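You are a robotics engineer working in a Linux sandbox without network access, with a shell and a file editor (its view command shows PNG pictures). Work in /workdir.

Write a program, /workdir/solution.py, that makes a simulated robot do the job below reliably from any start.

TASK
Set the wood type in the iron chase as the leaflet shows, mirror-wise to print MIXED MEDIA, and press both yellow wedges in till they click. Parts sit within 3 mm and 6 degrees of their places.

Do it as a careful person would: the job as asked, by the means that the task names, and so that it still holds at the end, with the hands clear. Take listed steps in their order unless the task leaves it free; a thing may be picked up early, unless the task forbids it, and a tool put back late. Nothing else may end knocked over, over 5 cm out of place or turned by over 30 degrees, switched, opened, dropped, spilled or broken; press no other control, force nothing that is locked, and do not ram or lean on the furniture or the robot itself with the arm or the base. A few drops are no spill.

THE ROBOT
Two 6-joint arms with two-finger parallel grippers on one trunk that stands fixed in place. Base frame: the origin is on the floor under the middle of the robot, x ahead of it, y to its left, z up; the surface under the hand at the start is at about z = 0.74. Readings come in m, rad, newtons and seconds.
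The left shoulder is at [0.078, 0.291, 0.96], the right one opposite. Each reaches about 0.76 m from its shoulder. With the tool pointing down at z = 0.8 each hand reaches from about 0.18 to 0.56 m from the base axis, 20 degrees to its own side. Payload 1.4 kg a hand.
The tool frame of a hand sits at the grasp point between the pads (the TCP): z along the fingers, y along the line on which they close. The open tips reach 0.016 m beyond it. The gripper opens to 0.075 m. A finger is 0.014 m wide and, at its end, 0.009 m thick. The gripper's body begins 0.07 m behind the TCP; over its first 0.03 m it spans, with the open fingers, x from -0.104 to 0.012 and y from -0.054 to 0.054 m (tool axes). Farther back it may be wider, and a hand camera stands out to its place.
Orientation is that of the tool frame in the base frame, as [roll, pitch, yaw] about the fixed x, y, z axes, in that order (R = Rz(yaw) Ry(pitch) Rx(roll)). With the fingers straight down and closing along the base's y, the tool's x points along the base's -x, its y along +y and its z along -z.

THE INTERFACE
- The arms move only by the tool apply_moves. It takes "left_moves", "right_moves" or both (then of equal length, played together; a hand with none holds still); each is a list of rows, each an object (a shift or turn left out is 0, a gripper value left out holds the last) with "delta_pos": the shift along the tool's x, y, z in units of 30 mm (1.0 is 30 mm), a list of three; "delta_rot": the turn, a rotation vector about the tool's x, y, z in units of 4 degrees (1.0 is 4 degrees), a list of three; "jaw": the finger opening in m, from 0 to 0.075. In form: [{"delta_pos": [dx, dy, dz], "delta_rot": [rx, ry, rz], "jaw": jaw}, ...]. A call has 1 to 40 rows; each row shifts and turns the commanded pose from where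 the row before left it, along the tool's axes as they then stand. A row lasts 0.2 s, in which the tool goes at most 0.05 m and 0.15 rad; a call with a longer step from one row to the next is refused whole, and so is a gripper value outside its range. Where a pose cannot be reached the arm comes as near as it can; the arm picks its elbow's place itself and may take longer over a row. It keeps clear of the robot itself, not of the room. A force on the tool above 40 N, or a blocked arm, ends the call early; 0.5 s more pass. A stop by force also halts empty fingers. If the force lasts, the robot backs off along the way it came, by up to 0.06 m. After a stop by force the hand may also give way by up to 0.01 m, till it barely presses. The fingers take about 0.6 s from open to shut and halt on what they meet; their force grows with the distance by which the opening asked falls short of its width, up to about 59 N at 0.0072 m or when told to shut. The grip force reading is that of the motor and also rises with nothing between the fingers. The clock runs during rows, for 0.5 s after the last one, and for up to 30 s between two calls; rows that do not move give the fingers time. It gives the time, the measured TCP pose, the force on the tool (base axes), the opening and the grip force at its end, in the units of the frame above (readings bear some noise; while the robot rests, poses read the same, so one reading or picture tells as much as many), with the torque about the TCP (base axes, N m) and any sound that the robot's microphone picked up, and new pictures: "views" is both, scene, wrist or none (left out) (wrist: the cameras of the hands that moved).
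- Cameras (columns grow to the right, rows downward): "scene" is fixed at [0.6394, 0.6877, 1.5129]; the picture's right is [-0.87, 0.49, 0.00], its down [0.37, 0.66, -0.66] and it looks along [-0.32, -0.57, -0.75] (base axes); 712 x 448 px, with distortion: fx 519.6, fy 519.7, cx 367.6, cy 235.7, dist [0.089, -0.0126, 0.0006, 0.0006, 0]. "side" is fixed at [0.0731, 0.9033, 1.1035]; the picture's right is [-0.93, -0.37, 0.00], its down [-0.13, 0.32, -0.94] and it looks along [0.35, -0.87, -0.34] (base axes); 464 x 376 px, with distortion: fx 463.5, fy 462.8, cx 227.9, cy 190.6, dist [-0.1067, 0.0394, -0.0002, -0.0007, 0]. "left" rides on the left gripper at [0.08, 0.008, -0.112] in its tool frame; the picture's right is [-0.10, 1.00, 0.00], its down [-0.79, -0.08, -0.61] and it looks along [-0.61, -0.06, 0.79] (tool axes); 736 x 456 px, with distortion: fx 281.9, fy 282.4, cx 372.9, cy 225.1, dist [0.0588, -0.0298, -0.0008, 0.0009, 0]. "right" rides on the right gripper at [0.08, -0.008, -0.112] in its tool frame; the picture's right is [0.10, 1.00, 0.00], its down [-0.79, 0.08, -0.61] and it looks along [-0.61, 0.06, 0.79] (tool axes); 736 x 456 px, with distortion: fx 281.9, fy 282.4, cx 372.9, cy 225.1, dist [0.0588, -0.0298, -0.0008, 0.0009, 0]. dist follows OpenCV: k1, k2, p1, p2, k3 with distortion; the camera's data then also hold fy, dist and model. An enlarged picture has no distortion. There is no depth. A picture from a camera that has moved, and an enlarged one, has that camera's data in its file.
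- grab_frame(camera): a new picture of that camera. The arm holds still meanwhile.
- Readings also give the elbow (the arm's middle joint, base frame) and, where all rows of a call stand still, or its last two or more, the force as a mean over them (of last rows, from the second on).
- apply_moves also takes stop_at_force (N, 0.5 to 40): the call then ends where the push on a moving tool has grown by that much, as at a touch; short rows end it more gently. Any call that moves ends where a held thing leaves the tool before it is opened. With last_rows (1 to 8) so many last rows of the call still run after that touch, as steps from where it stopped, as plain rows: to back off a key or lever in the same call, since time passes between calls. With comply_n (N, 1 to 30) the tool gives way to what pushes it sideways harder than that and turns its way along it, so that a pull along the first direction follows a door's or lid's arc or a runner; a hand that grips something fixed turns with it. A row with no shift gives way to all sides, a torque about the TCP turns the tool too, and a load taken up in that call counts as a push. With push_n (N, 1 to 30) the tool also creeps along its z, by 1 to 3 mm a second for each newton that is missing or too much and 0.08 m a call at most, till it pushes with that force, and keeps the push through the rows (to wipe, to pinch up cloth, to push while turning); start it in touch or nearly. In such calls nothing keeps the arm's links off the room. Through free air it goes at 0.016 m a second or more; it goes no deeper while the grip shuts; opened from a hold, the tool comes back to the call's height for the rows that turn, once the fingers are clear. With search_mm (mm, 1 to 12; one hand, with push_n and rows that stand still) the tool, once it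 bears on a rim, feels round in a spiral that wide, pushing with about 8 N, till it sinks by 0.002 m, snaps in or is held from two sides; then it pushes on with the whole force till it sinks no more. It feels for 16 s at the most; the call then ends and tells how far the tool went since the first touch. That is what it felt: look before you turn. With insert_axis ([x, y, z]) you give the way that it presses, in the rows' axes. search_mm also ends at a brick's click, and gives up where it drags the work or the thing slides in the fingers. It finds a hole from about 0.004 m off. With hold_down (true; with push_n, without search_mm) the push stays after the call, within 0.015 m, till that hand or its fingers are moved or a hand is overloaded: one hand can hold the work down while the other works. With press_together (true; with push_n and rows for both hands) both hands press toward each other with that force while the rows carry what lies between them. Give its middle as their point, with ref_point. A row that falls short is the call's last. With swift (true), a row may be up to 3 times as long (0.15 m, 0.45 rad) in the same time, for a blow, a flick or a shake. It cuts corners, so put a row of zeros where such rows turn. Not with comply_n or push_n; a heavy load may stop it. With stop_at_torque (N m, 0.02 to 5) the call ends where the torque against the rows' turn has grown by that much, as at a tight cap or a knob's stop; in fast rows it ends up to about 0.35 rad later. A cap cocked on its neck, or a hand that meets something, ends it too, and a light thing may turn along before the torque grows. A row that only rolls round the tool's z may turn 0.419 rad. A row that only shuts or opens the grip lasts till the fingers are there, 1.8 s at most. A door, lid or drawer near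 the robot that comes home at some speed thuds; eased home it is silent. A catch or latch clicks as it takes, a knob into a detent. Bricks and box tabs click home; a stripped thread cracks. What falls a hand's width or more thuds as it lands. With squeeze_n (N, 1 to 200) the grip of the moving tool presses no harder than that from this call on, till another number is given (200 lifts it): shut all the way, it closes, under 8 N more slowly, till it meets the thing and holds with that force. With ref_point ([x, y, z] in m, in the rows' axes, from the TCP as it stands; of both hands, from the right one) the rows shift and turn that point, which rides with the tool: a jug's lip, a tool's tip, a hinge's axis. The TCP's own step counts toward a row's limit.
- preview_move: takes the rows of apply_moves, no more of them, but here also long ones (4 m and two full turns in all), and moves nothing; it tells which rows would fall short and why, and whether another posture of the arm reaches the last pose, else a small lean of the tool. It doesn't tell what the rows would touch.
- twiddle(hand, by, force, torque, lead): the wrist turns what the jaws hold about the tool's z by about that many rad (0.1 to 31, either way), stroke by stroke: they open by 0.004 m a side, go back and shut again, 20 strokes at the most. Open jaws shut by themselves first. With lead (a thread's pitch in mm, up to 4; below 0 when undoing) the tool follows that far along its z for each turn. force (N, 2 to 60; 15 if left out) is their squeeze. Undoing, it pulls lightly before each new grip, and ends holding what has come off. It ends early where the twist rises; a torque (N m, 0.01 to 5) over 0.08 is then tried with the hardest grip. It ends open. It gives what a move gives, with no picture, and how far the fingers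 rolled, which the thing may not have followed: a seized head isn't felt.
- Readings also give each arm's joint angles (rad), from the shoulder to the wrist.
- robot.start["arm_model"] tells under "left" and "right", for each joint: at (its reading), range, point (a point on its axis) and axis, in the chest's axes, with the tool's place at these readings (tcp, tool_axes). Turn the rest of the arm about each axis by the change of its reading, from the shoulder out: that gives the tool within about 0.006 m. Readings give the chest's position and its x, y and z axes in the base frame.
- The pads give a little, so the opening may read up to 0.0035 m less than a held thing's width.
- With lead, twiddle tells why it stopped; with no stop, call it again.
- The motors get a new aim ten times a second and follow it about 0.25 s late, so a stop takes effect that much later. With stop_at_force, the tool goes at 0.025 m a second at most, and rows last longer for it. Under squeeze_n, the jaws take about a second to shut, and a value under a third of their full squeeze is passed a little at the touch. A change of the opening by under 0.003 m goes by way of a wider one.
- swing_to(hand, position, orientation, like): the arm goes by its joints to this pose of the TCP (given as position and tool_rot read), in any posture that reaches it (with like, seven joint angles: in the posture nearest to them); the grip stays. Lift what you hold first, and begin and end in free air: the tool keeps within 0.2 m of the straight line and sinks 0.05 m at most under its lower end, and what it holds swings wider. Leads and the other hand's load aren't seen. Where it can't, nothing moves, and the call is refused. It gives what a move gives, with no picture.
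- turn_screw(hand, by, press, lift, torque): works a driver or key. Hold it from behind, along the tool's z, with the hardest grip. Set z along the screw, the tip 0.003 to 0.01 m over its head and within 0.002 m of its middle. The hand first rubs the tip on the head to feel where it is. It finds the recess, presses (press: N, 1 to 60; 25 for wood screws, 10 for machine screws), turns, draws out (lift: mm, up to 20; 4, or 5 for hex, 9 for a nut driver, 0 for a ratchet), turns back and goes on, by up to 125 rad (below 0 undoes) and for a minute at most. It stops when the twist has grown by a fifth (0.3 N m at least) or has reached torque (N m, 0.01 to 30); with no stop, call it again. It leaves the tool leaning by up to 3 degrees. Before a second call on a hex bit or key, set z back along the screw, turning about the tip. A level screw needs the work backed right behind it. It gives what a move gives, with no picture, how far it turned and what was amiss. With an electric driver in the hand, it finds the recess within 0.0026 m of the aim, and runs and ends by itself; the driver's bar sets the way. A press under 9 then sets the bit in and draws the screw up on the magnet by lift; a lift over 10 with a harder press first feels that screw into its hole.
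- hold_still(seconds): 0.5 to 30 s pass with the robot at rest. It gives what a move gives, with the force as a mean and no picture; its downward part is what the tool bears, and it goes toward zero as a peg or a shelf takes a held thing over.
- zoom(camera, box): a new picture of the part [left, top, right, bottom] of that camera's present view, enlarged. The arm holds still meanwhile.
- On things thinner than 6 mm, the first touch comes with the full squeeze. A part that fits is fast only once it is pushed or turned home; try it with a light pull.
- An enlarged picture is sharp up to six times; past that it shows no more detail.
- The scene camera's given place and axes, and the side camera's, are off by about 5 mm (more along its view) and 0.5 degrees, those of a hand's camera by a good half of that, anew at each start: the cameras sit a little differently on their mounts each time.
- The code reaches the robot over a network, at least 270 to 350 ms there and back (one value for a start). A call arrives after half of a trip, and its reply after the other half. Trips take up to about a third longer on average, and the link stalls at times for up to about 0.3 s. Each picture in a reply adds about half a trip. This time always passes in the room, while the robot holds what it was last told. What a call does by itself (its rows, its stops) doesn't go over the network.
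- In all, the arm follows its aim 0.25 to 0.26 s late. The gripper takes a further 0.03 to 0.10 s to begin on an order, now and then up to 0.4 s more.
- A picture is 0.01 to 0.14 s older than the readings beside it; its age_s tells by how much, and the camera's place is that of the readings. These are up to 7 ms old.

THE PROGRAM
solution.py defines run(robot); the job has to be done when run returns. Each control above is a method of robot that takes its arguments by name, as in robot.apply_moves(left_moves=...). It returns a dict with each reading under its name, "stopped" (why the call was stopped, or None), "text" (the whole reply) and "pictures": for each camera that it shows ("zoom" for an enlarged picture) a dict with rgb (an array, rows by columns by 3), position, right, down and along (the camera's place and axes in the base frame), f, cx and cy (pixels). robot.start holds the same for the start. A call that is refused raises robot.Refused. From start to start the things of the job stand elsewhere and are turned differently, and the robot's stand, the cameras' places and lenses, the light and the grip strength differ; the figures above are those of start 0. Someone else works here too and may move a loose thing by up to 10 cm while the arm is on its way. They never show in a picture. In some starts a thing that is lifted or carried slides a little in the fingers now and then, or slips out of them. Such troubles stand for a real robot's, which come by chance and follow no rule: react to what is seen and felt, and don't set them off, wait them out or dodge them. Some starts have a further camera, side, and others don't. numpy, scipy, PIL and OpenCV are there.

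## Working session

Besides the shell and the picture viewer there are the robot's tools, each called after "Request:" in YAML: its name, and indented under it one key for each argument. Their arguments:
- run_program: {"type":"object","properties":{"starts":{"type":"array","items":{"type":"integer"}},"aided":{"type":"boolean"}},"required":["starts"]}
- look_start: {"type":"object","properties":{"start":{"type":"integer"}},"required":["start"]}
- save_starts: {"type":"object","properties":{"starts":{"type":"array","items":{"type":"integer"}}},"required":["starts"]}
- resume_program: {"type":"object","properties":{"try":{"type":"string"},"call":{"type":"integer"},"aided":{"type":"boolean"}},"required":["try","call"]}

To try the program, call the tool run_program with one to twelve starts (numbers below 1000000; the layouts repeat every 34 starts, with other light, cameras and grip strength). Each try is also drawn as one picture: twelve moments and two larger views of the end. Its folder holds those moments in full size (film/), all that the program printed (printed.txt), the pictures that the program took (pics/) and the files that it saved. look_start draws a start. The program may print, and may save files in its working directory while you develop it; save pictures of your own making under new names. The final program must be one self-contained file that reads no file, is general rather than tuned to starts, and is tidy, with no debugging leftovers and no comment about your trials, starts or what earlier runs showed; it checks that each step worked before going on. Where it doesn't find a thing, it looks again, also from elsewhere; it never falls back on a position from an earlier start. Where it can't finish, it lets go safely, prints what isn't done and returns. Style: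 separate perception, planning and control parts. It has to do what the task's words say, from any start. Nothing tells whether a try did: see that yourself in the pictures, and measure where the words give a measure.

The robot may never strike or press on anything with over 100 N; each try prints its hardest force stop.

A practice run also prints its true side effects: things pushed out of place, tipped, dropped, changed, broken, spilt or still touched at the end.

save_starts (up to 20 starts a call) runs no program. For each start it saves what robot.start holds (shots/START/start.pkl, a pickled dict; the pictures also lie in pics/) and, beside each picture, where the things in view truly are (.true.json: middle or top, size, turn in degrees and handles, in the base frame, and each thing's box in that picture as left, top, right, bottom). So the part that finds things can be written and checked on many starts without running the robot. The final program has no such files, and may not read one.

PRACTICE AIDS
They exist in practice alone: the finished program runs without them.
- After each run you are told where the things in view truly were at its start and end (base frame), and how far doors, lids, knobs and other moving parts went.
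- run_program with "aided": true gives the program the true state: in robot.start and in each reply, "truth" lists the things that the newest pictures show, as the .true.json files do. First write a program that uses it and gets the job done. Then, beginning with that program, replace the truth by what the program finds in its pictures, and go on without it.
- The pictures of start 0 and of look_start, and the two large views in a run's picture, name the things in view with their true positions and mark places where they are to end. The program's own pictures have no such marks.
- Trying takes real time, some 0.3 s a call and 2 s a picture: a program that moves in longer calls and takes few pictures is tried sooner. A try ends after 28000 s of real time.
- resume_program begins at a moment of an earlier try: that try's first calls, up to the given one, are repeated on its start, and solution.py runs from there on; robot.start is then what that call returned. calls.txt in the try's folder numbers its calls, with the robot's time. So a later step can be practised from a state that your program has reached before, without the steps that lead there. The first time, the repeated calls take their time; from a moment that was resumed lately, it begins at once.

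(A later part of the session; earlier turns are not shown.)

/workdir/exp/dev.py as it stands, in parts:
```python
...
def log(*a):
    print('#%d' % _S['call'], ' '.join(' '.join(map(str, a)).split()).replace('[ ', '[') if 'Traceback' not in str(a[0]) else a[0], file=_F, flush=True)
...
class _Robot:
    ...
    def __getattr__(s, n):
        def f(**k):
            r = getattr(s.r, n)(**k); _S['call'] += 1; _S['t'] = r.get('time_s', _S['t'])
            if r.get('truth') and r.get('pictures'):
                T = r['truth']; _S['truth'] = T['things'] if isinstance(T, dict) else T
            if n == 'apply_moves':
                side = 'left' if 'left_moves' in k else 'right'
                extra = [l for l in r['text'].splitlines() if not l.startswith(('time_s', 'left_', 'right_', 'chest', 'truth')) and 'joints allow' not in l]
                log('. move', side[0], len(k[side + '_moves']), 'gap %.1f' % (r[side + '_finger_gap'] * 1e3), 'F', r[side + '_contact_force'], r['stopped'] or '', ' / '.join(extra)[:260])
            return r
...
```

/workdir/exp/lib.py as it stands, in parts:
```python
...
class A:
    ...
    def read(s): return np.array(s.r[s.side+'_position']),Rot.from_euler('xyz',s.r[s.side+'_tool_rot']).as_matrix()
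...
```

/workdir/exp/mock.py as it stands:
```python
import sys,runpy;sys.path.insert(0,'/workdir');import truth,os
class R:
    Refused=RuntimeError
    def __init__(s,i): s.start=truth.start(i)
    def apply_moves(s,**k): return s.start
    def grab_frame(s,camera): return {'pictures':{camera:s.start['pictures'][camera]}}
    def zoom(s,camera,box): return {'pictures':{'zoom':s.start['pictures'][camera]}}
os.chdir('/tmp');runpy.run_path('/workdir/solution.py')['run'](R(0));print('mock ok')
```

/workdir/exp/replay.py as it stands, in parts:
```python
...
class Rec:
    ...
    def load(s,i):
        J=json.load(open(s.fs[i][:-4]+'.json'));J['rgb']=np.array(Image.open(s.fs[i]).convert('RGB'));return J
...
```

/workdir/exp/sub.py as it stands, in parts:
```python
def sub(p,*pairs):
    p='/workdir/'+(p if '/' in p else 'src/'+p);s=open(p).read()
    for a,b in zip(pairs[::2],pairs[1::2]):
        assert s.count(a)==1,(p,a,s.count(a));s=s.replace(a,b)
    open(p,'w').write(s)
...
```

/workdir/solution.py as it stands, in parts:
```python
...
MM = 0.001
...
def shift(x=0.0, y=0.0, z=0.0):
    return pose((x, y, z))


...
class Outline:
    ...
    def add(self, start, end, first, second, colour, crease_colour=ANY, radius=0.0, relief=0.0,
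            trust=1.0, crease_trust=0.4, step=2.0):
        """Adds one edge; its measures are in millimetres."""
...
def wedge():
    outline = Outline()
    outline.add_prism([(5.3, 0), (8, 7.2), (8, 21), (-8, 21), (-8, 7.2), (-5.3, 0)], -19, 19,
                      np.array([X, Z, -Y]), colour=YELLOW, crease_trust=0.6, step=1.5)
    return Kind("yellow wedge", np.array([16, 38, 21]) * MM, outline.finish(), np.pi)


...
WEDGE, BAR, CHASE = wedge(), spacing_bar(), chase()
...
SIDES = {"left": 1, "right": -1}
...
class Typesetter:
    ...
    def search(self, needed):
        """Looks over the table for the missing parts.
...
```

```bash
cd /workdir; sed -n 1440,1563p solution.py; sed -n 1601,1700p solution.py
```

```text
    return min(ways, key=cost)


def easiest(arms, options, cost_of):
    """The arm and the option that cost least, or None if none is possible."""
    costs = np.array([cost_of(arm) for arm in arms])
    row, number = np.unravel_index(costs.argmin(), costs.shape)
    return (arms[row], options[number]) if np.isfinite(costs.min()) else None


def plan_poke(world, arms, points, boxes, yaws=(0, 90, 180, 270)):
    """An arm, and its tool's pose over the origin, with which the shut fingertips reach points of the chase."""
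    ways = list(itertools.product(np.array(yaws) * DEG, PITCHES))
    options = np.array([upright(0, 0, 0, yaw, pitch) @ pose(-FINGERTIP) for yaw, pitch in ways])
    tools = [world.chase @ pose(point) @ options for point in points]
    drawback = np.array([(pitch / (25 * DEG)) ** 2 for _, pitch in ways])
    return easiest(arms, options, lambda arm: drawback + reach_strain(arm, raised(tools[0], HOVER), 0.5)
                   + sum(strain(arm, tool, 0, world, boxes, 0.5) for tool in tools))


def viewpoint(world, arms, point, yaw):
    """An arm and a tool pose for a good look at a point of the table, if possible from this direction."""
    ways = np.array(list(itertools.product(np.arange(-80, 81, 20) * DEG, np.arange(0, 31, 10) * DEG, (0.017, 0.06))))
    options = np.array([upright(*point, MAT_TOP, way, pitch) @ shift(back, 0, -0.135) for way, pitch, back in ways])
    drawback = np.abs(ways - (yaw, 0, 0)) @ (1, 1.5, 8) + 4 * out_of_sight(options, np.r_[point, MAT_TOP])
    return easiest(arms, options, lambda arm: drawback + strain(arm, options, WIDEST, world, [], -1.0)
                   - SIDES[arm.side] * point[1])


def lookouts(table, first):
    """Points from whose views the whole table is seen, starting at the first one and going on to the nearest."""
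    left = [apply(table.mat, (x, y, 0))[:2] for x in (-0.1, 0.09) for y in (-0.4, -0.2, 0, 0.2, 0.4)]
    points = [np.array(first)]
    while left:
        points.append(left.pop(int(np.argmin([np.linalg.norm(point - points[-1]) for point in left]))))
    return points


# ======================================================================================
# Planning: grips, and ways into the chase
# ======================================================================================

@dataclass
class Grip:
    """A tool pose in a part's frame, the width it grips, the opening it comes with, its drawback,
    and how far a slant lowers one of the open fingers."""
    tool: np.ndarray
    width: float
    opening: float
    cost: float = 0.0
    dip: float = 0.0

    def squared(self, kind):
        """The grip as it is once the part has turned square to the pads."""
        return Grip(inverse(squared_up(inverse(self.tool), kind)), self.width, self.opening)

    def suits_chase(self):
        """Whether the fingers come from above, on the part's front and back and near its middle."""
        return abs(self.tool[1, 1]) > 0.98 and self.tool[2, 2] < -0.6 and abs(apply(self.tool, FINGERTIP)[0]) < 20 * MM


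def grips_on(part, slants=(0,)):
    """Fingertip grips from above on a part as it lies; a slant leans the hand toward one of its fingers."""
    (stance, size), grips = part.stance(), []
    styles = [(0, 8, 4.5), (0, 6, 4.5)] + [(slant * DEG, 6 if slant else 8, 8) for slant in slants]
    for quarter in range(4):
        length, width = size[:2] if quarter % 2 == 0 else size[1::-1]
        offsets = (0, 14, -14, 40, -40, 70, -70) if length > 0.1 else (0, 4, -4)
        for pitch, offset, (slant, depth, room) in itertools.product(PITCHES, offsets, styles if width < 0.05 else []):
            sunk = (depth - 3 * abs(np.sin(pitch))) * MM + abs(np.sin(slant)) * width / 2
            tool = (stance @ turn(Z, quarter * np.pi / 2) @ shift(offset * MM, 0, size[2] - sunk) @ turn(X, slant)
                    @ upright(0, 0, 0, 0, pitch) @ pose(-FINGERTIP))
            drawback = ((pitch / (32 * DEG)) ** 2 + abs(slant) / (8 * DEG) + abs(offset) / (length / MM) * 2
                        + (16 - room - depth) / 9)
            opening = width + 2 * room * MM
            grips.append(Grip(tool, width, opening, drawback, abs(np.sin(slant)) * opening / 2))
    return grips


def grip_costs(arm, frames, grips, world, boxes, slack=0.0):
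    """The cost of taking (or leaving) a part with each grip (rows) at each of the poses (columns).

    The shut fingers must not catch a neighbour along with the part.
    """
    costs = np.zeros((len(grips), len(frames)))
    for width, opening in {(grip.width, grip.opening) for grip in grips}:
        rows = [number for number, grip in enumerate(grips) if (grip.width, grip.opening) == (width, opening)]
        tools = (frames[None] @ np.array([grips[row].tool for row in rows])[:, None]).reshape(-1, 4, 4)
        cost = strain(arm, tools, opening, world, boxes, slack) + reach_strain(arm, raised(tools, CARRY), slack) / 2
        cost += sum(out_of_sight(raised(tools, height), tools[:, :3, 3] - 0.02 * Z) for height in (16 * MM, HOVER))
        within, fingers = np.isfinite(cost), hand_points(width)[:-FAR_POINTS]
        cost[within] += shortfall(clearance(tools[within], fingers, boxes) - (1 - slack) * MM, 2 * MM)
        costs[rows] = cost.reshape(len(rows), -1)
    return costs


def taking_costs(arm, part, grips, world, slack):
    costs = grip_costs(arm, part.frame[None], grips, world, world.obstacles(part), slack)[:, 0]
    for tool, blame in world.failed_grips[part.kind]:
        costs += [blame * (mismatch(grip.tool, tool) < 20 * MM) for grip in grips]
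    return costs + [grip.cost for grip in grips]


@dataclass
class Entry:
    """How a part goes into its place: flipped, if it looks the same so, and with which edge leading."""
    place: Place
    flip: np.ndarray
    near_edge_leads: bool = False

    def across(self, y):
        """An offset across the lane, mirrored about the lane's middle if the near edge leads."""
        return self.place.kind.size[1] - LANE_WIDTH - y if self.near_edge_leads else y


def lane_is_tight(world, place):
    return place.row == "near" or (place.row == "far" and bool(world.holder(BAR_PLACE)))


def entries(world, place):
    leads = (False, True) if lane_is_tight(world, place) else (False,)
    return [Entry(place, flip, lead) for flip in flips_of(place.kind) for lead in leads]


def setting_costs(arm, entry, grips, world, but, slack=0.0):
    """The cost of setting a part in its place with each grip.

    A hand pitched far forward costs extra, since its camera then sees the chase too flatly, and so
    does a leading near edge, which pushes away from the corner that the type is set into.
    """
    way = world.chase @ np.array(way_in(world, entry))
    home = raised(way[-1] if entry.place is BAR_PLACE else world.chase @ entry.place.frame @ entry.flip, 4 * MM)
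    costs = np.full(len(grips), np.inf)
    rows = [number for number, grip in enumerate(grips) if grip.suits_chase()]
    if rows:
        tools = np.array([grips[row].tool for row in rows])
        costs[rows] = strain(arm, home @ tools, grips[rows[0]].width + 2 * MM, world, world.obstacles(but), slack)
        costs[rows] += 2.5 * (tools[:, 2, 2] > -np.cos(FLATTEST_VIEW)) + 1.5 * entry.near_edge_leads
        for frame in (*way[:-1], raised(way[0], 10 * MM)):
            costs[rows] += reach_strain(arm, frame @ tools, slack) / len(way)
    return costs


def tipped(part, grip):
    """A fallen part's pose over the origin once the hand has turned it so far toward upright that it
    drops into that stance; None if this grip cannot do it.  A block is pitched, the bar is rolled."""
    lying = inverse(part.stance()[0])
    axis, angle = (lying[:3, 0], 47 * DEG) if part.kind is BAR else ((lying @ grip.tool)[:3, 1], 78 * DEG)
    for way in (turn(axis, angle) @ lying, turn(axis, -angle) @ lying):
        if way[2, 2] > lying[2, 2] + 0.5 and (way @ grip.tool)[2, 2] < -0.675:
            points = apply(way, part.kind.points())
            return shift(*-points.mean(0)[:2], -points[:, 2].min()) @ way
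    return None


# ======================================================================================
# Planning: the next move of a part
# ======================================================================================

REGRIP = 1.2


@dataclass
class Plan:
    """How one arm moves a part: into its place (by an entry), or else to a spot on the mat."""
    cost: float
    part: Part
    arm: Linkage = None
    grip: Grip = None
    entry: Entry = None
    spot: np.ndarray = None


def free_spots(world, part, clear):
    """Level poses on the mat at which a part, in its present stance, would have this much room around it."""
    xs, ys = (np.arange(-half + 0.04, half - 0.035, 0.035) for half in MAT_HALF)
    frames = np.array([world.table.mat @ shift(x, y) @ turn(Z, angle * DEG)
                       for x in xs for y in ys for angle in range(0, 360, 20)])
    edge = np.c_[rectangle(*part.stance()[1][:2]), np.full(4, 10 * MM)]
    edge = np.vstack([edge + share * (np.roll(edge, 1, 0) - edge) for share in np.arange(0, 1, 0.25)])
    corners = edge @ frames[:, :3, :3].transpose(0, 2, 1) + frames[:, None, :3, 3]
    frames = frames[world.table.inset(corners).min(1) > 15 * MM]
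    frames = frames[clearance(frames, edge, world.obstacles(part)) > clear]
    return frames[np.linspace(0, len(frames) - 1, min(len(frames), 700)).astype(int)]


def cheapest(grips, costs, count):
    """A few cheap grips that differ from each other in their direction, with their costs."""
    chosen = []
    for number in np.argsort(costs):
        if np.isfinite(costs[number]) and len(chosen) < count and all(
                mismatch(grip.tool, grips[number].tool) > 13 * MM for grip, _ in chosen):
            chosen.append((grips[number], costs[number]))
    return chosen


def detour(world, part, spots):
    return 0.7 * sum(np.linalg.norm(spots[:, :2, 3] - frame[:2, 3], axis=1) for frame in (part.frame, world.chase))


def plan_setting(world, arms, part, place, slack):
    grips, plans = grips_on(part), []
    for arm in arms:
        taking = taking_costs(arm, part, grips, world, slack)
        for entry in entries(world, place):
            costs = taking + setting_costs(arm, entry, grips, world, part, slack)
            plans.append(Plan(costs.min(), part, arm, grips[costs.argmin()], entry))
    return min(plans, key=lambda plan: plan.cost)


def tipping_grips(part):
    return [grip for grip in grips_on(part) if tipped(part, grip) is not None]


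def plan_righting(world, arms, part, slack):
    spots, grips, best = free_spots(world, part, 26 * MM), tipping_grips(part), Plan(np.inf, part)
    for arm in arms if grips and len(spots) else []:
        for grip, cost in cheapest(grips, taking_costs(arm, part, grips, world, slack), 2):
            frames = spots @ tipped(part, grip)
            costs = grip_costs(arm, frames, [grip], world, world.obstacles(part))[0] + detour(world, part, frames)
            if cost + costs.min() < best.cost:
                best = Plan(cost + costs.min(), part, arm, grip, spot=frames[costs.argmin()])
    return best
```

```bash
cd /workdir; cat > /tmp/wp.py <<'EOF'
import glob,re,collections,numpy as np
C=collections.defaultdict(list)
for f in sorted(glob.glob('/workdir/runs/*/log.txt')):
    L=open(f,errors='ignore').read().splitlines()
    for i,l in enumerate(L):
        m=re.search(r'plan_move -> yellow wedge (\w+) cost ([\d.]+) pitch ([-+\d]+) tool\(x\[ *([-\d.]+)',l)
        if m and 'DIRECT' in l:
            yaw=None;bad=[];row=None;F=0
            for k in L[i+1:]:
                if 'advance ====' in k: break
                s=re.search(r'set_in \(([-\d.]+) ([-\d.]+)',k)
                if s: row='far' if float(s.group(2))>0 else 'near'
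                y=re.search(r'track_chase.*yellow wedge inchase\([^|]*\|[^y]*y([-\d.]+)',k)
                if y and yaw is None: yaw=float(y.group(1))
                if '!!' in k: bad.append(f.split('/')[-2]+k[k.index('!!'):][:70])
            if yaw is None: continue
            toward=np.sign(float(m.group(4))*np.cos(np.radians(yaw)))
            C[(int(toward),int(m.group(3)))].append(bad)
for k in sorted(C): print(k,len(C[k]),[b for b in C[k] if b])
EOF
python3 /tmp/wp.py; grep -n "^PITCHES\|^FLATTEST_VIEW\|^FINGERTIP\|^LANE_WIDTH" solution.py; grep -n "def strain" -A22 solution.py; grep -n "def obstacles" -A14 solution.py; grep -n "def hand_points" -A22 solution.py
```

```text
(-1, 0) 9 [['027_start35!! Setback the yellow wedge does not sit right']]
(-1, 5) 3 []
(-1, 10) 10 [['014_start9!! Setback the yellow wedge does not go in'], ['016_start9!! Setback the yellow wedge cannot be lined up with its place']]
(-1, 15) 11 []
(-1, 20) 11 []
(-1, 25) 4 []
(-1, 30) 2 []
(-1, 35) 6 []
(1, -25) 1 []
(1, -15) 3 [['032_start53!! Setback the yellow wedge does not go in']]
(1, -10) 8 [['036_start87!! Surprise the yellow wedge has shifted in the fingers']]
(1, -5) 13 [['035_start21!! Setback the yellow wedge does not go in']]
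(1, 0) 8 []
(1, 5) 4 [['014_start9!! Setback the yellow wedge does not sit right']]
(1, 10) 3 []
(1, 15) 2 []
(1, 20) 1 []
(1, 25) 8 [['017_start5!! Setback the chase is not where it was']]
(1, 30) 8 [['017_start0!! Setback the yellow wedge has shifted in the fingers']]
(1, 35) 2 []
(1, 45) 1 []
299:LANE_WIDTH = 2 * BED_HALF[1] - LETTER_M.size[1] - BAR.size[1]
349:FINGERTIP = np.array([0.8, 0, 15.6]) * MM
1373:PITCHES, FLATTEST_VIEW = np.arange(-35, 51, 5) * DEG, 37 * DEG
1402:def strain(arm, tools, gap, world, boxes, slack=0.0):
1403-    """The cost of each tool pose, for its reach and for the room around the hand."""
1404-    cost = reach_strain(arm, tools, slack)
1405-    within, points = np.isfinite(cost), hand_points(gap)
1406-    tools, fingers, body = tools[within], points[:-FAR_POINTS], points[-FAR_POINTS:]
1407-    lowest = (tools[:, 2, :3] @ body.T).min(1) + tools[:, 2, 3] - MAT_TOP
1408-    cost[within] += (shortfall(clearance(tools, points, [PLATFORM]) - (1 - 2 * slack) * 4 * MM, 15 * MM)
1409-                     + shortfall(clearance(tools, points, [world.table.stand(slack)]) - (1 - slack) * 5 * MM, 25 * MM)
1410-                     + shortfall(lowest - 10 * MM, 15 * MM)
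1411-                     + shortfall(clearance(tools, body, boxes) - (1 - slack) * 3 * MM, 15 * MM)
1412-                     + shortfall(clearance(tools, fingers, boxes) + slack * 2 * MM, 5 * MM))
1413-    return cost
1414-
1415-
1416-def out_of_sight(tools, points):
1417-    """For each tool pose, whether the robot's platform keeps the hand's camera from seeing around its point."""
1418-    eyes = tools[:, :3, :3] @ CAMERA + tools[:, :3, 3]
1419-    return behind_boxes(points - 0.02 * X + np.zeros_like(eyes), eyes, [(shift(0.01), *PLATFORM[1:])])
1420-
1421-
1422-def drawn_back(arm, tool, back, height):
1423-    return pose(unit(np.r_[shoulder(arm.side)[:2] - tool[:2, 3], 0]) * back + Z * height) @ tool
1424-
1063:    def obstacles(self, but=None):
1064-        """Boxes that the hand has to keep clear of; set type counts as deeper, so that no finger rubs along it."""
1065-        return chase_boxes(self.chase) + [
1066-            part.box(np.array([0, 3 * MM, 0]) if part.place and part.kind is not BAR else 0.0)
1067-            for part in self.parts if part is not but]
1068-
1069-    # ---- learning from pictures ----
1070-
1071-    def fit_chase(self, picture, held=None, radius=12 * MM):
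1072-        into, inside = inverse(self.chase), [part for part in self.inside() if part is not held]
1073-        outline = CHASE.outline.carrying([part.kind.box(into @ part.frame, 0.5 * MM) for part in inside])
1074-        blockers = [part.box(0.5 * MM) for part in self.parts if part not in inside]
1075-        fit = refit_long(picture, outline, self.chase, radius, stiffness(5, 1.2), blockers)
1076-        if fit.score < SURE:
1077-            guess = find_chase(picture, self.table.region).frame
391:def hand_points(gap):
392-    """Points spread over the outside of the fingers, the gripper's body and the camera."""
393-    finger = []
394-    for z, back, thickness in FINGER_STEPS:
395-        xs = np.linspace(7, back, 2 + (7 - back) // (8 if z > 0 else 16))
396-        finger += [(x, thickness, z) for x in xs] + [(x, 0, z) for x in (xs if z > 0 else xs[-2:])]
397-    body = list(itertools.product((12, -27, -65, -104), (-54, -18, 18, 54), (-70,)))
398-    body += list(itertools.product((12, -104), (-54, 54), (-100,))) + [(-75, 0, -190), (-75, 0, -140)]
399-    camera = [(x, y, z) for x, z in ((62, -108), (84, -102), (104, -118)) for y in (-25, 0, 25)]
400-    camera += [(39, -20, -105), (39, 20, -105)]
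401-    return np.vstack([on_finger(finger, gap, 1), on_finger(finger, gap, -1), np.array(body + camera) * MM])
402-
403-
404-# ======================================================================================
405-# Perception: fitting the edges of a known shape to a picture
406-# ======================================================================================
407-
408-class Picture:
409-    """A picture with its lens, the camera's pose, and a mask of what the robot itself hides."""
410-
411-    def __init__(self, data):
412-        self.rgb = cv2.GaussianBlur(np.asarray(data["rgb"], np.float32), (0, 0), 0.7)
413-        self.focal = np.array([data["f"], data.get("fy", data["f"])], float)
```

```bash
cd /workdir; ls src; cat exp/sub.py; grep -n "clicked\|clicks\|Arm(" src/*.py exp/dry.py exp/mock.py exp/replay.py exp/dev.py; sed -n 1,60p solution.py | head -50; grep -n "^class \|^def " src/h_*.py
```

```text
a_geometry.py
b_shapes.py
c_edges.py
d_search.py
e_world.py
f_kinematics.py
g_calibration.py
g_planning.py
h_arm.py
i_job.py
def sub(p,*pairs):
    p='/workdir/'+(p if '/' in p else 'src/'+p);s=open(p).read()
    for a,b in zip(pairs[::2],pairs[1::2]):
        assert s.count(a)==1,(p,a,s.count(a));s=s.replace(a,b)
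    open(p,'w').write(s)
def cut(p,a,b,new):
    p='/workdir/'+(p if '/' in p else 'src/'+p);s=open(p).read();assert s.count(a)==1,(a,s.count(a));i=s.index(a);j=s.index(b,i+1) if b else len(s)
    open(p,'w').write(s[:i]+new+s[j:])
src/h_arm.py:52:class Arm(Linkage):
src/h_arm.py:53:    """An arm with its gripper and camera; clicks counts those heard during its calls."""
src/h_arm.py:57:        self.robot, self.clicks = robot, 0
src/h_arm.py:76:        self.clicks += any(sound in str(reply.get("heard")) for sound in ("snap", "click"))
src/i_job.py:53:        self.arms = [Arm(robot, side) for side in SIDES]
src/i_job.py:54:        self.world, self.load, self.clicked = None, None, set()
src/i_job.py:306:        load, world, place, clicks, dive = self.load, self.world, entry.place, self.load.arm.clicks, 0.0
src/i_job.py:317:            if place.kind is WEDGE and load.arm.clicks > clicks:
src/i_job.py:318:                self.clicked.add(place)
src/i_job.py:319:            if place in self.clicked or world.is_seated(load.part, place, 8.5 * MM):
src/i_job.py:381:        """Presses a wedge down, harder and harder, until it clicks."""
src/i_job.py:384:        clicks = arm.clicks
src/i_job.py:386:            if arm.clicks == clicks:
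src/i_job.py:389:        if arm.clicks > clicks:
src/i_job.py:390:            self.clicked.add(wedge.place)
src/i_job.py:401:        return bool(part) and (place.kind is not WEDGE or place in self.clicked)
src/i_job.py:405:        locked = [place.row for place in self.clicked]
src/i_job.py:473:        print(f"Not done: {', '.join(undone)}." if undone else "The type is set and both wedges have clicked.")
"""Sets wood type in a chase, mirror-wise, and locks both rows with their wedges.

Lengths are in metres, angles in radians, poses are 4 x 4 matrices.  The frame of the chase and of
each part has its origin under the middle, x along the rows, y toward the top of the letters, z up.
"""
import copy
import itertools
from collections import Counter, defaultdict
from contextlib import suppress
from dataclasses import dataclass, field

import cv2
import numpy as np
from scipy.optimize import least_squares
from scipy.spatial.transform import Rotation

cv2.setNumThreads(1)

MM = 0.001
DEG = np.pi / 180
X, Y, Z = np.eye(3)


# ======================================================================================
# Geometry
# ======================================================================================

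def rotation(vector):
    return cv2.Rodrigues(np.array(vector, float))[0]


def rotation_vector(matrix):
    return Rotation.from_matrix(matrix[:3, :3]).as_rotvec()


def pose(position=(0, 0, 0), matrix=None):
    result = np.eye(4)
    result[:3, 3] = position
    if matrix is not None:
        result[:3, :3] = matrix
    return result


def shift(x=0.0, y=0.0, z=0.0):
    return pose((x, y, z))


def turn(axis, angle):
    return pose(matrix=rotation(axis * angle))

13:class Setback(Exception):
18:class Surprise(Setback):
23:class Stuck(Exception):
27:class JointPlay:
52:class Arm(Linkage):
```

```bash
cd /workdir; export OMP_NUM_THREADS=1 OPENBLAS_NUM_THREADS=1; python3 - <<'EOF'
exec(open('/workdir/exp/sub.py').read())
sub('h_arm.py',
'''class Arm(Linkage):
    """An arm with its gripper and camera; clicks counts those heard during its calls."""

    def __init__(self, robot, side):
''','''class Locks:
    """Which wedges are locked, by ear: each click has locked one, and each pop has freed one or the other."""

    def __init__(self):
        self.count, self.places = 0, set()

    def hear(self, reply):
        heard = str(reply.get("heard"))
        self.count = max(self.count + heard.count("snap") + heard.count("click") - heard.count("pop"), 0)
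        if "pop" in heard:
            self.places.clear()

    def credit(self, place):
        """Takes a wedge that has just been pressed as locked, if a click is not yet accounted for."""
        if self.count > len(self.places):
            self.places.add(place)


class Arm(Linkage):
    """An arm with its gripper and camera; it passes the sounds of its calls on to the locks."""

    def __init__(self, robot, side, locks):
''',
'self.robot, self.clicks = robot, 0','self.robot, self.locks = robot, locks',
'''self.clicks += any(sound in str(reply.get("heard")) for sound in ("snap", "click"))''','self.locks.hear(reply)')
sub('i_job.py',
'''        self.arms = [Arm(robot, side) for side in SIDES]
        self.world, self.load, self.clicked = None, None, set()
''','''        self.world, self.load, self.locks = None, None, Locks()
        self.arms = [Arm(robot, side, self.locks) for side in SIDES]
''',
'load, world, place, clicks, dive = self.load, self.world, entry.place, self.load.arm.clicks, 0.0',
'load, world, place, locked, dive = self.load, self.world, entry.place, self.locks.count, 0.0',
'''            if place.kind is WEDGE and load.arm.clicks > clicks:
                self.clicked.add(place)
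            if place in self.clicked or world''','''            if self.locks.count > locked or world''',
'''"""Presses a wedge down, harder and harder, until it clicks."""''',
'''"""Presses a wedge down, harder and harder, until it clicks; one that is already locked stays silent."""''',
'        clicks = arm.clicks\n','        locked = self.locks.count\n',
'if arm.clicks == clicks:','if self.locks.count <= locked:',
'''        if arm.clicks > clicks:
            self.clicked.add(wedge.place)
''','''        self.locks.credit(wedge.place)
''',
'place in self.clicked)','place in self.locks.places)',
'for place in self.clicked]','for place in self.locks.places]')
sub('exp/dev.py','''            if n == 'apply_moves':
''','''            if r.get('heard'): log('HEARD', n, repr(r['heard']))
            if n == 'apply_moves':
''')
open('exp/deep.py','w').write('''_o_way = way_in
def way_in(world, entry, lift=0.0):
    way = _o_way(world, entry, lift)
    if entry.place.kind is WEDGE: way[-1] = shift(z=-12 * MM) @ way[-1]
    return way
''')
EOF
python3 build.py; python3 exp/dry.py 13 | tail -3; cp solution.py /tmp/solution_v16.py; rm -rf /tmp/src_v16; cp -r src /tmp/src_v16; python3 build.py exp/dev.py exp/deep.py; tail -40 exp/dev.py | tail -22 | cut -c1-200
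```

```text
2448 lines
The type is set and both wedges have clicked.
13 rows 2792 calls 283 pics 157 cpu 21
2573 lines
def _rt(w, pic):
    before = {p: p.place for p in w.parts}; _o_rt(w, pic)
    for p in w.parts:
        if before.get(p) is not p.place: log('PLACE', p.place and PLACES.index(p.place), _part(p))
World.review_type = _rt
_o_init = Typesetter.__init__
def _init(s, robot): _S['ts'] = s; _o_init(s, robot)
Typesetter.__init__ = _init
_o_run = run
_o_survey = Typesetter.survey
def _survey(s):
    _o_survey(s)
    if _S.get('resumed'): s.proofread()
Typesetter.survey = _survey
def run(robot):
    robot = _Robot(robot)
    if 'left' not in robot.start.get('pictures', {}):
        _S['resumed'] = True; robot.start = dict(robot.start, pictures={s: robot.grab_frame(camera=s)['pictures'][s] for s in SIDES})
    try: _o_run(robot)
    except Exception:
        log(traceback.format_exc()); print('CRASH', traceback.format_exc()[-300:])
    log('END cpu %.0f' % time.process_time())
```

Request:
run_program:
  starts: [29,3820,11,13,47,56]
  aided: true

```text
start 29: the program ran to its end; ended at 907 s after 460 calls; force stops 0; side effects: none; picture: runs/070_start29/film.png
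truly, at the start (base frame, m): iron chase middle [0.432, 0.125, 0.754], turned -17.0 degrees; letter m block middle [0.464, 0.423, 0.758], turned 96.0 degrees; letter i block middle [0.35, -0.159, 0.758], turned -80.0 degrees; letter x block middle [0.387, 0.406, 0.758], turned 156.0 degrees; letter e block middle [0.59, 0.247, 0.758], turned 165.0 degrees; letter d block middle [0.608, 0.336, 0.758], turned -90.0 degrees; red diamond block middle [0.382, -0.091, 0.758], turned -100.0 degrees; blue star block middle [0.438, -0.271, 0.758], turned -85.0 degrees; letter m block middle [0.59, 0.414, 0.758], turned -21.0 degrees; letter e block middle [0.571, -0.176, 0.758], turned -112.0 degrees; letter d block middle [0.403, -0.03, 0.758], turned 25.0 degrees; letter i block middle [0.531, -0.267, 0.758], turned 66.0 degrees; letter a block middle [0.467, 0.498, 0.756], turned -161.0 degrees; spacing bar middle [0.601, 0.032, 0.752], turned -102.0 degrees; yellow wedge middle [0.463, 0.33, 0.756], turned 89.0 degrees; yellow wedge middle [0.493, -0.046, 0.756], turned 168.0 degrees
truly, at the end (base frame, m): iron chase middle [0.433, 0.125, 0.754], turned -17.0 degrees; letter m block middle [0.514, 0.132, 0.763], turned -17.0 degrees; letter i block middle [0.489, 0.139, 0.763], turned -17.0 degrees; letter x block middle [0.466, 0.146, 0.763], turned 163.0 degrees; letter e block middle [0.44, 0.154, 0.763], turned -17.0 degrees; letter d block middle [0.413, 0.1, 0.763], turned -17.0 degrees; red diamond block middle [0.385, 0.17, 0.763], turned -17.0 degrees; blue star block middle [0.499, 0.074, 0.763], turned -17.0 degrees; letter m block middle [0.467, 0.084, 0.763], turned -17.0 degrees; letter e block middle [0.438, 0.093, 0.763], turned -17.0 degrees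; letter d block middle [0.414, 0.162, 0.763], turned -17.0 degrees; letter i block middle [0.391, 0.107, 0.763], turned -17.0 degrees; letter a block middle [0.367, 0.114, 0.763], turned -17.0 degrees; spacing bar middle [0.433, 0.125, 0.757], turned 163.0 degrees; yellow wedge middle [0.359, 0.178, 0.762], turned -17.0 degrees; yellow wedge middle [0.342, 0.122, 0.762], turned 163.0 degrees
Setback: the letter D is not where it was.
The type is set and both wedges have clicked.

start 3820: the program ran to its end; ended at 888 s after 394 calls; force stops 0; side effects: none; picture: runs/070_start3820/film.png
truly, at the start (base frame, m): iron chase middle [0.382, 0.05, 0.754], turned -90.0 degrees; letter m block middle [0.562, 0.232, 0.758], turned -7.0 degrees; letter i block middle [0.273, -0.11, 0.756], turned -134.0 degrees; letter x block middle [0.538, 0.285, 0.758], turned 98.0 degrees; letter e block middle [0.347, -0.141, 0.758], turned -96.0 degrees; letter d block middle [0.454, 0.195, 0.758], turned -99.0 degrees; red diamond block middle [0.253, -0.171, 0.752], turned -178.0 degrees; blue star block middle [0.425, -0.355, 0.755], turned -39.0 degrees; letter m block middle [0.404, 0.277, 0.758], turned -160.0 degrees; letter e block middle [0.527, -0.301, 0.758], turned 57.0 degrees; letter d block middle [0.277, 0.119, 0.757], turned -122.0 degrees; letter i block middle [0.348, -0.322, 0.758], turned -149.0 degrees; letter a block middle [0.545, 0.111, 0.758], turned 33.0 degrees; spacing bar middle [0.483, 0.058, 0.752], turned 94.0 degrees; yellow wedge middle [0.548, -0.087, 0.756], turned 142.0 degrees; yellow wedge middle [0.366, -0.101, 0.756], turned -96.0 degrees
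truly, at the end (base frame, m): iron chase middle [0.383, 0.05, 0.754], turned -90.0 degrees; letter m block middle [0.412, -0.026, 0.763], turned -90.0 degrees; letter i block middle [0.353, 0.084, 0.763], turned 90.0 degrees; letter x block middle [0.412, 0.024, 0.763], turned -90.0 degrees; letter e block middle [0.412, 0.051, 0.763], turned -90.0 degrees; letter d block middle [0.412, 0.078, 0.763], turned -90.0 degrees; red diamond block middle [0.412, 0.109, 0.763], turned 90.0 degrees; blue star block middle [0.353, -0.029, 0.763], turned 90.0 degrees; letter m block middle [0.353, 0.005, 0.763], turned -90.0 degrees; letter e block middle [0.353, 0.035, 0.763], turned -90.0 degrees; letter d block middle [0.353, 0.062, 0.763], turned -90.0 degrees; letter i block middle [0.412, 0.0, 0.763], turned -90.0 degrees; letter a block middle [0.353, 0.109, 0.763], turned -90.0 degrees; spacing bar middle [0.383, 0.05, 0.757], turned 90.0 degrees; yellow wedge middle [0.353, 0.135, 0.762], turned -90.0 degrees; yellow wedge middle [0.412, 0.135, 0.762], turned -90.0 degrees
The type is set and both wedges have clicked.

start 11: the program ran to its end; ended at 815 s after 383 calls; force stops 0; side effects: none; picture: runs/070_start11/film.png
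truly, at the start (base frame, m): iron chase middle [0.382, 0.1, 0.754], turned -90.0 degrees; letter m block middle [0.416, 0.495, 0.757], turned -11.0 degrees; letter i block middle [0.422, -0.146, 0.758], turned 87.0 degrees; letter x block middle [0.286, 0.407, 0.758], turned 27.0 degrees; letter e block middle [0.564, -0.042, 0.758], turned 143.0 degrees; letter d block middle [0.269, 0.301, 0.755], turned -170.0 degrees; red diamond block middle [0.512, -0.17, 0.758], turned 119.0 degrees; blue star block middle [0.566, -0.234, 0.758], turned -146.0 degrees; letter m block middle [0.341, 0.261, 0.758], turned -10.0 degrees; letter e block middle [0.261, 0.067, 0.752], turned 3.0 degrees; letter d block middle [0.268, 0.174, 0.755], turned 45.0 degrees; letter i block middle [0.263, -0.064, 0.752], turned 16.0 degrees; letter a block middle [0.575, 0.242, 0.758], turned 83.0 degrees; spacing bar middle [0.527, 0.1, 0.752], turned -88.0 degrees; yellow wedge middle [0.406, 0.329, 0.756], turned 47.0 degrees; yellow wedge middle [0.353, -0.294, 0.756], turned 29.0 degrees
truly, at the end (base frame, m): iron chase middle [0.382, 0.1, 0.754], turned -90.0 degrees; letter m block middle [0.353, 0.055, 0.763], turned -90.0 degrees; letter i block middle [0.353, 0.135, 0.763], turned 90.0 degrees; letter x block middle [0.412, 0.074, 0.763], turned -90.0 degrees; letter e block middle [0.353, 0.086, 0.763], turned -90.0 degrees; letter d block middle [0.412, 0.128, 0.763], turned -90.0 degrees; red diamond block middle [0.412, 0.159, 0.763], turned -90.0 degrees; blue star block middle [0.353, 0.022, 0.763], turned -90.0 degrees; letter m block middle [0.412, 0.024, 0.763], turned -90.0 degrees; letter e block middle [0.412, 0.102, 0.763], turned -90.0 degrees; letter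 d block middle [0.353, 0.112, 0.763], turned -90.0 degrees; letter i block middle [0.412, 0.051, 0.763], turned -90.0 degrees; letter a block middle [0.353, 0.16, 0.763], turned -90.0 degrees; spacing bar middle [0.383, 0.1, 0.757], turned 90.0 degrees; yellow wedge middle [0.412, 0.185, 0.762], turned 90.0 degrees; yellow wedge middle [0.353, 0.185, 0.762], turned 89.0 degrees
The type is set and both wedges have clicked.

start 13: the program ran to its end; ended at 971 s after 439 calls; force stops 0; side effects: none; picture: runs/070_start13/film.png
truly, at the start (base frame, m): iron chase middle [0.432, 0.05, 0.754], turned -90.0 degrees; letter m block middle [0.63, 0.12, 0.758], turned -89.0 degrees; letter i block middle [0.41, -0.095, 0.758], turned 106.0 degrees; letter x block middle [0.382, 0.269, 0.758], turned 61.0 degrees; letter e block middle [0.443, -0.277, 0.758], turned -86.0 degrees; letter d block middle [0.454, 0.211, 0.758], turned -97.0 degrees; red diamond block middle [0.61, -0.165, 0.758], turned -14.0 degrees; blue star block middle [0.323, 0.127, 0.756], turned -43.0 degrees; letter m block middle [0.565, 0.325, 0.758], turned 48.0 degrees; letter e block middle [0.349, -0.232, 0.758], turned -102.0 degrees; letter d block middle [0.313, -0.005, 0.755], turned -51.0 degrees; letter i block middle [0.377, -0.32, 0.758], turned 96.0 degrees; letter a block middle [0.458, 0.429, 0.758], turned -50.0 degrees; spacing bar middle [0.538, -0.219, 0.752], turned 86.0 degrees; yellow wedge middle [0.602, -0.092, 0.756], turned 93.0 degrees; yellow wedge middle [0.437, -0.387, 0.75], turned 85.0 degrees
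truly, at the end (base frame, m): iron chase middle [0.433, 0.049, 0.754], turned -90.0 degrees; letter m block middle [0.403, 0.005, 0.763], turned -90.0 degrees; letter i block middle [0.462, 0.0, 0.763], turned 90.0 degrees; letter x block middle [0.462, 0.024, 0.763], turned -90.0 degrees; letter e block middle [0.403, 0.035, 0.763], turned -90.0 degrees; letter d block middle [0.462, 0.078, 0.763], turned -90.0 degrees; red diamond block middle [0.462, 0.109, 0.763], turned 90.0 degrees; blue star block middle [0.403, -0.029, 0.763], turned 90.0 degrees; letter m block middle [0.462, -0.026, 0.763], turned -90.0 degrees; letter e block middle [0.462, 0.051, 0.763], turned -90.0 degrees; letter d block middle [0.403, 0.062, 0.763], turned -90.0 degrees; letter i block middle [0.403, 0.084, 0.763], turned -90.0 degrees; letter a block middle [0.403, 0.109, 0.763], turned -90.0 degrees; spacing bar middle [0.433, 0.049, 0.757], turned -90.0 degrees; yellow wedge middle [0.403, 0.135, 0.762], turned 90.0 degrees; yellow wedge middle [0.462, 0.135, 0.762], turned 89.0 degrees
Setback: the yellow wedge lies otherwise than thought.
Setback: the letter M is not where it was.
The type is set and both wedges have clicked.

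start 47: the program ran to its end; ended at 946 s after 424 calls; force stops 0; side effects: none; picture: runs/070_start47/film.png
truly, at the start (base frame, m): iron chase middle [0.432, 0.05, 0.754], turned -90.0 degrees; letter m block middle [0.63, 0.12, 0.758], turned -89.0 degrees; letter i block middle [0.41, -0.095, 0.758], turned 106.0 degrees; letter x block middle [0.382, 0.269, 0.758], turned 61.0 degrees; letter e block middle [0.443, -0.277, 0.758], turned -86.0 degrees; letter d block middle [0.454, 0.211, 0.758], turned -97.0 degrees; red diamond block middle [0.61, -0.165, 0.758], turned -14.0 degrees; blue star block middle [0.323, 0.127, 0.756], turned -43.0 degrees; letter m block middle [0.565, 0.325, 0.758], turned 48.0 degrees; letter e block middle [0.349, -0.232, 0.758], turned -102.0 degrees; letter d block middle [0.313, -0.005, 0.755], turned -51.0 degrees; letter i block middle [0.377, -0.32, 0.758], turned 96.0 degrees; letter a block middle [0.458, 0.429, 0.758], turned -50.0 degrees; spacing bar middle [0.538, -0.219, 0.752], turned 86.0 degrees; yellow wedge middle [0.602, -0.092, 0.756], turned 93.0 degrees; yellow wedge middle [0.437, -0.387, 0.75], turned 85.0 degrees
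truly, at the end (base frame, m): iron chase middle [0.433, 0.049, 0.754], turned -90.0 degrees; letter m block middle [0.403, 0.005, 0.763], turned -90.0 degrees; letter i block middle [0.462, 0.0, 0.763], turned 90.0 degrees; letter x block middle [0.462, 0.024, 0.763], turned -90.0 degrees; letter e block middle [0.403, 0.035, 0.763], turned -90.0 degrees; letter d block middle [0.404, 0.062, 0.763], turned -90.0 degrees; red diamond block middle [0.462, 0.109, 0.763], turned 90.0 degrees; blue star block middle [0.403, -0.029, 0.763], turned 90.0 degrees; letter m block middle [0.462, -0.026, 0.763], turned -90.0 degrees; letter e block middle [0.462, 0.051, 0.763], turned -90.0 degrees; letter d block middle [0.462, 0.078, 0.763], turned -90.0 degrees; letter i block middle [0.404, 0.084, 0.763], turned -90.0 degrees; letter a block middle [0.404, 0.109, 0.763], turned -90.0 degrees; spacing bar middle [0.433, 0.049, 0.757], turned -90.0 degrees; yellow wedge middle [0.403, 0.135, 0.762], turned 90.0 degrees; yellow wedge middle [0.462, 0.135, 0.762], turned -90.0 degrees
The type is set and both wedges have clicked.

start 56: the program ran to its end; ended at 854 s after 399 calls; force stops 0; side effects: none; picture: runs/070_start56/film.png
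truly, at the start (base frame, m): iron chase middle [0.382, 0.05, 0.754], turned -90.0 degrees; letter m block middle [0.502, 0.273, 0.758], turned -118.0 degrees; letter i block middle [0.415, -0.11, 0.758], turned 175.0 degrees; letter x block middle [0.458, 0.374, 0.758], turned 166.0 degrees; letter e block middle [0.254, -0.035, 0.752], turned -170.0 degrees; letter d block middle [0.345, 0.377, 0.758], turned -57.0 degrees; red diamond block middle [0.525, -0.261, 0.758], turned 73.0 degrees; blue star block middle [0.496, -0.066, 0.758], turned -155.0 degrees; letter m block middle [0.564, 0.338, 0.758], turned -84.0 degrees; letter e block middle [0.416, -0.283, 0.758], turned 74.0 degrees; letter d block middle [0.277, 0.146, 0.757], turned 155.0 degrees; letter i block middle [0.541, 0.05, 0.758], turned 53.0 degrees; letter a block middle [0.44, 0.247, 0.758], turned 92.0 degrees; spacing bar middle [0.566, -0.092, 0.752], turned -96.0 degrees; yellow wedge middle [0.558, 0.184, 0.756], turned 36.0 degrees; yellow wedge middle [0.287, -0.269, 0.756], turned 47.0 degrees
truly, at the end (base frame, m): iron chase middle [0.382, 0.05, 0.754], turned -90.0 degrees; letter m block middle [0.412, -0.026, 0.763], turned -90.0 degrees; letter i block middle [0.412, 0.0, 0.763], turned -90.0 degrees; letter x block middle [0.412, 0.024, 0.763], turned 90.0 degrees; letter e block middle [0.353, 0.035, 0.763], turned -90.0 degrees; letter d block middle [0.412, 0.078, 0.763], turned -90.0 degrees; red diamond block middle [0.412, 0.11, 0.763], turned 90.0 degrees; blue star block middle [0.353, -0.029, 0.763], turned -90.0 degrees; letter m block middle [0.353, 0.005, 0.763], turned -90.0 degrees; letter e block middle [0.412, 0.051, 0.763], turned -90.0 degrees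; letter d block middle [0.353, 0.062, 0.763], turned -90.0 degrees; letter i block middle [0.353, 0.084, 0.763], turned 90.0 degrees; letter a block middle [0.353, 0.109, 0.763], turned -90.0 degrees; spacing bar middle [0.383, 0.05, 0.757], turned -90.0 degrees; yellow wedge middle [0.412, 0.135, 0.762], turned -91.0 degrees; yellow wedge middle [0.353, 0.135, 0.762], turned 91.0 degrees
Setback: the letter M has slipped from the fingers.
The type is set and both wedges have clicked.
```

```bash
cd /workdir; cp /tmp/solution_v16.py solution.py; for r in runs/070_*; do echo == $r; grep -E "HEARD|inspect -> yellow| press$|set_in \(-83" $r/log.txt | sed 's/inchase([^)]*)//' | cut -c1-120; done
```

```text
== runs/070_start11
#330 set_in (-83.6 31.1 5.0 | 0.0 -0.0 y0.0)
#340 inspect -> yellow wedge  TRUE(-86.0 30.0 6.5 | tilt 0 y180) place [-83.6 31.1]
#340 press
#346 HEARD apply_moves 'snap'
#349 inspect -> yellow wedge  TRUE(-85.0 30.0 5.5 | tilt 0 y180) place [-83.6 31.1]
#358 set_in (-83.6 -26.9 5.0 | 0.0 -0.0 y0.0)
#368 inspect -> yellow wedge  TRUE(-85.0 -29.0 6.5 | tilt 0 y179) place [-83.6 -26.9]
#368 press
#375 HEARD apply_moves 'snap'
#378 inspect -> yellow wedge  TRUE(-85.0 -29.0 5.5 | tilt 0 y179) place [-83.6 -26.9]
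== runs/070_start13
#364 set_in (-83.6 31.1 5.0 | 0.0 -0.0 y0.0)
#376 inspect -> yellow wedge  TRUE(-85.0 29.0 6.5 | tilt 0 y179) place [-83.6 31.1]
#376 press
#383 HEARD apply_moves 'snap'
#386 inspect -> yellow wedge  TRUE(-85.0 30.0 5.5 | tilt 0 y179) place [-83.6 31.1]
#411 set_in (-83.6 -26.9 5.0 | 0.0 -0.0 y0.0)
#423 inspect -> yellow wedge  TRUE(-86.0 -30.0 6.5 | tilt 0 y180) place [-83.6 -26.9]
#423 press
#429 HEARD apply_moves 'snap'
#432 inspect -> yellow wedge  TRUE(-86.0 -30.0 5.5 | tilt 0 y180) place [-83.6 -26.9]
== runs/070_start29
#412 set_in (-83.6 31.1 5.0 | 0.0 -0.0 y0.0)
#420 inspect -> yellow wedge  TRUE(-86.3 29.0 6.5 | tilt 0 y0) place [-83.6 31.1]
#420 press
#426 HEARD apply_moves 'snap'
#429 inspect -> yellow wedge  TRUE(-86.3 29.0 5.5 | tilt 0 y0) place [-83.6 31.1]
#437 set_in (-83.6 -26.9 5.0 | 0.0 -0.0 y0.0)
#446 inspect -> yellow wedge  TRUE(-85.9 -30.4 6.5 | tilt 0 y-180) place [-83.6 -26.9]
#446 press
#452 HEARD apply_moves 'snap'
#455 inspect -> yellow wedge  TRUE(-86.1 -29.5 5.5 | tilt 0 y-180) place [-83.6 -26.9]
== runs/070_start3820
#339 set_in (-83.6 31.1 5.0 | 0.0 -0.0 y0.0)
#349 inspect -> yellow wedge  TRUE(-85.0 30.0 6.5 | tilt 0 y0) place [-83.6 31.1]
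#349 press
#356 HEARD apply_moves 'snap'
#359 inspect -> yellow wedge  TRUE(-85.0 30.0 5.5 | tilt 0 y0) place [-83.6 31.1]
#369 set_in (-83.6 -26.9 5.0 | 0.0 -0.0 y0.0)
#379 inspect -> yellow wedge  TRUE(-85.0 -30.0 6.5 | tilt 0 y0) place [-83.6 -26.9]
#379 press
#386 HEARD apply_moves 'snap'
#389 inspect -> yellow wedge  TRUE(-85.0 -30.0 5.5 | tilt 0 y0) place [-83.6 -26.9]
== runs/070_start47
#350 set_in (-83.6 31.1 5.0 | 0.0 -0.0 y0.0)
#361 inspect -> yellow wedge  TRUE(-86.0 29.0 6.5 | tilt 0 y0) place [-83.6 31.1]
#361 press
#368 HEARD apply_moves 'snap'
#371 inspect -> yellow wedge  TRUE(-85.0 29.0 5.5 | tilt 0 y0) place [-83.6 31.1]
#396 set_in (-83.6 -26.9 5.0 | 0.0 -0.0 y0.0)
#406 inspect -> yellow wedge  TRUE(-86.0 -29.0 6.5 | tilt 0 y180) place [-83.6 -26.9]
#406 press
#414 HEARD apply_moves 'snap'
#417 inspect -> yellow wedge  TRUE(-86.0 -30.0 5.5 | tilt 0 y180) place [-83.6 -26.9]
== runs/070_start56
#338 set_in (-83.6 31.1 5.0 | 0.0 -0.0 y0.0)
#348 inspect -> yellow wedge  TRUE(-85.0 30.0 6.5 | tilt 0 y-1) place [-83.6 31.1]
#348 press
#354 HEARD apply_moves 'snap'
#357 inspect -> yellow wedge  TRUE(-85.0 30.0 5.5 | tilt 0 y-1) place [-83.6 31.1]
#368 set_in (-83.6 -26.9 5.0 | 0.0 -0.0 y0.0)
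#384 inspect -> yellow wedge  TRUE(-85.0 -29.0 6.5 | tilt 0 y-179) place [-83.6 -26.9]
#384 press
#391 HEARD apply_moves 'snap'
#394 inspect -> yellow wedge  TRUE(-85.0 -29.0 5.5 | tilt 0 y-179) place [-83.6 -26.9]
```

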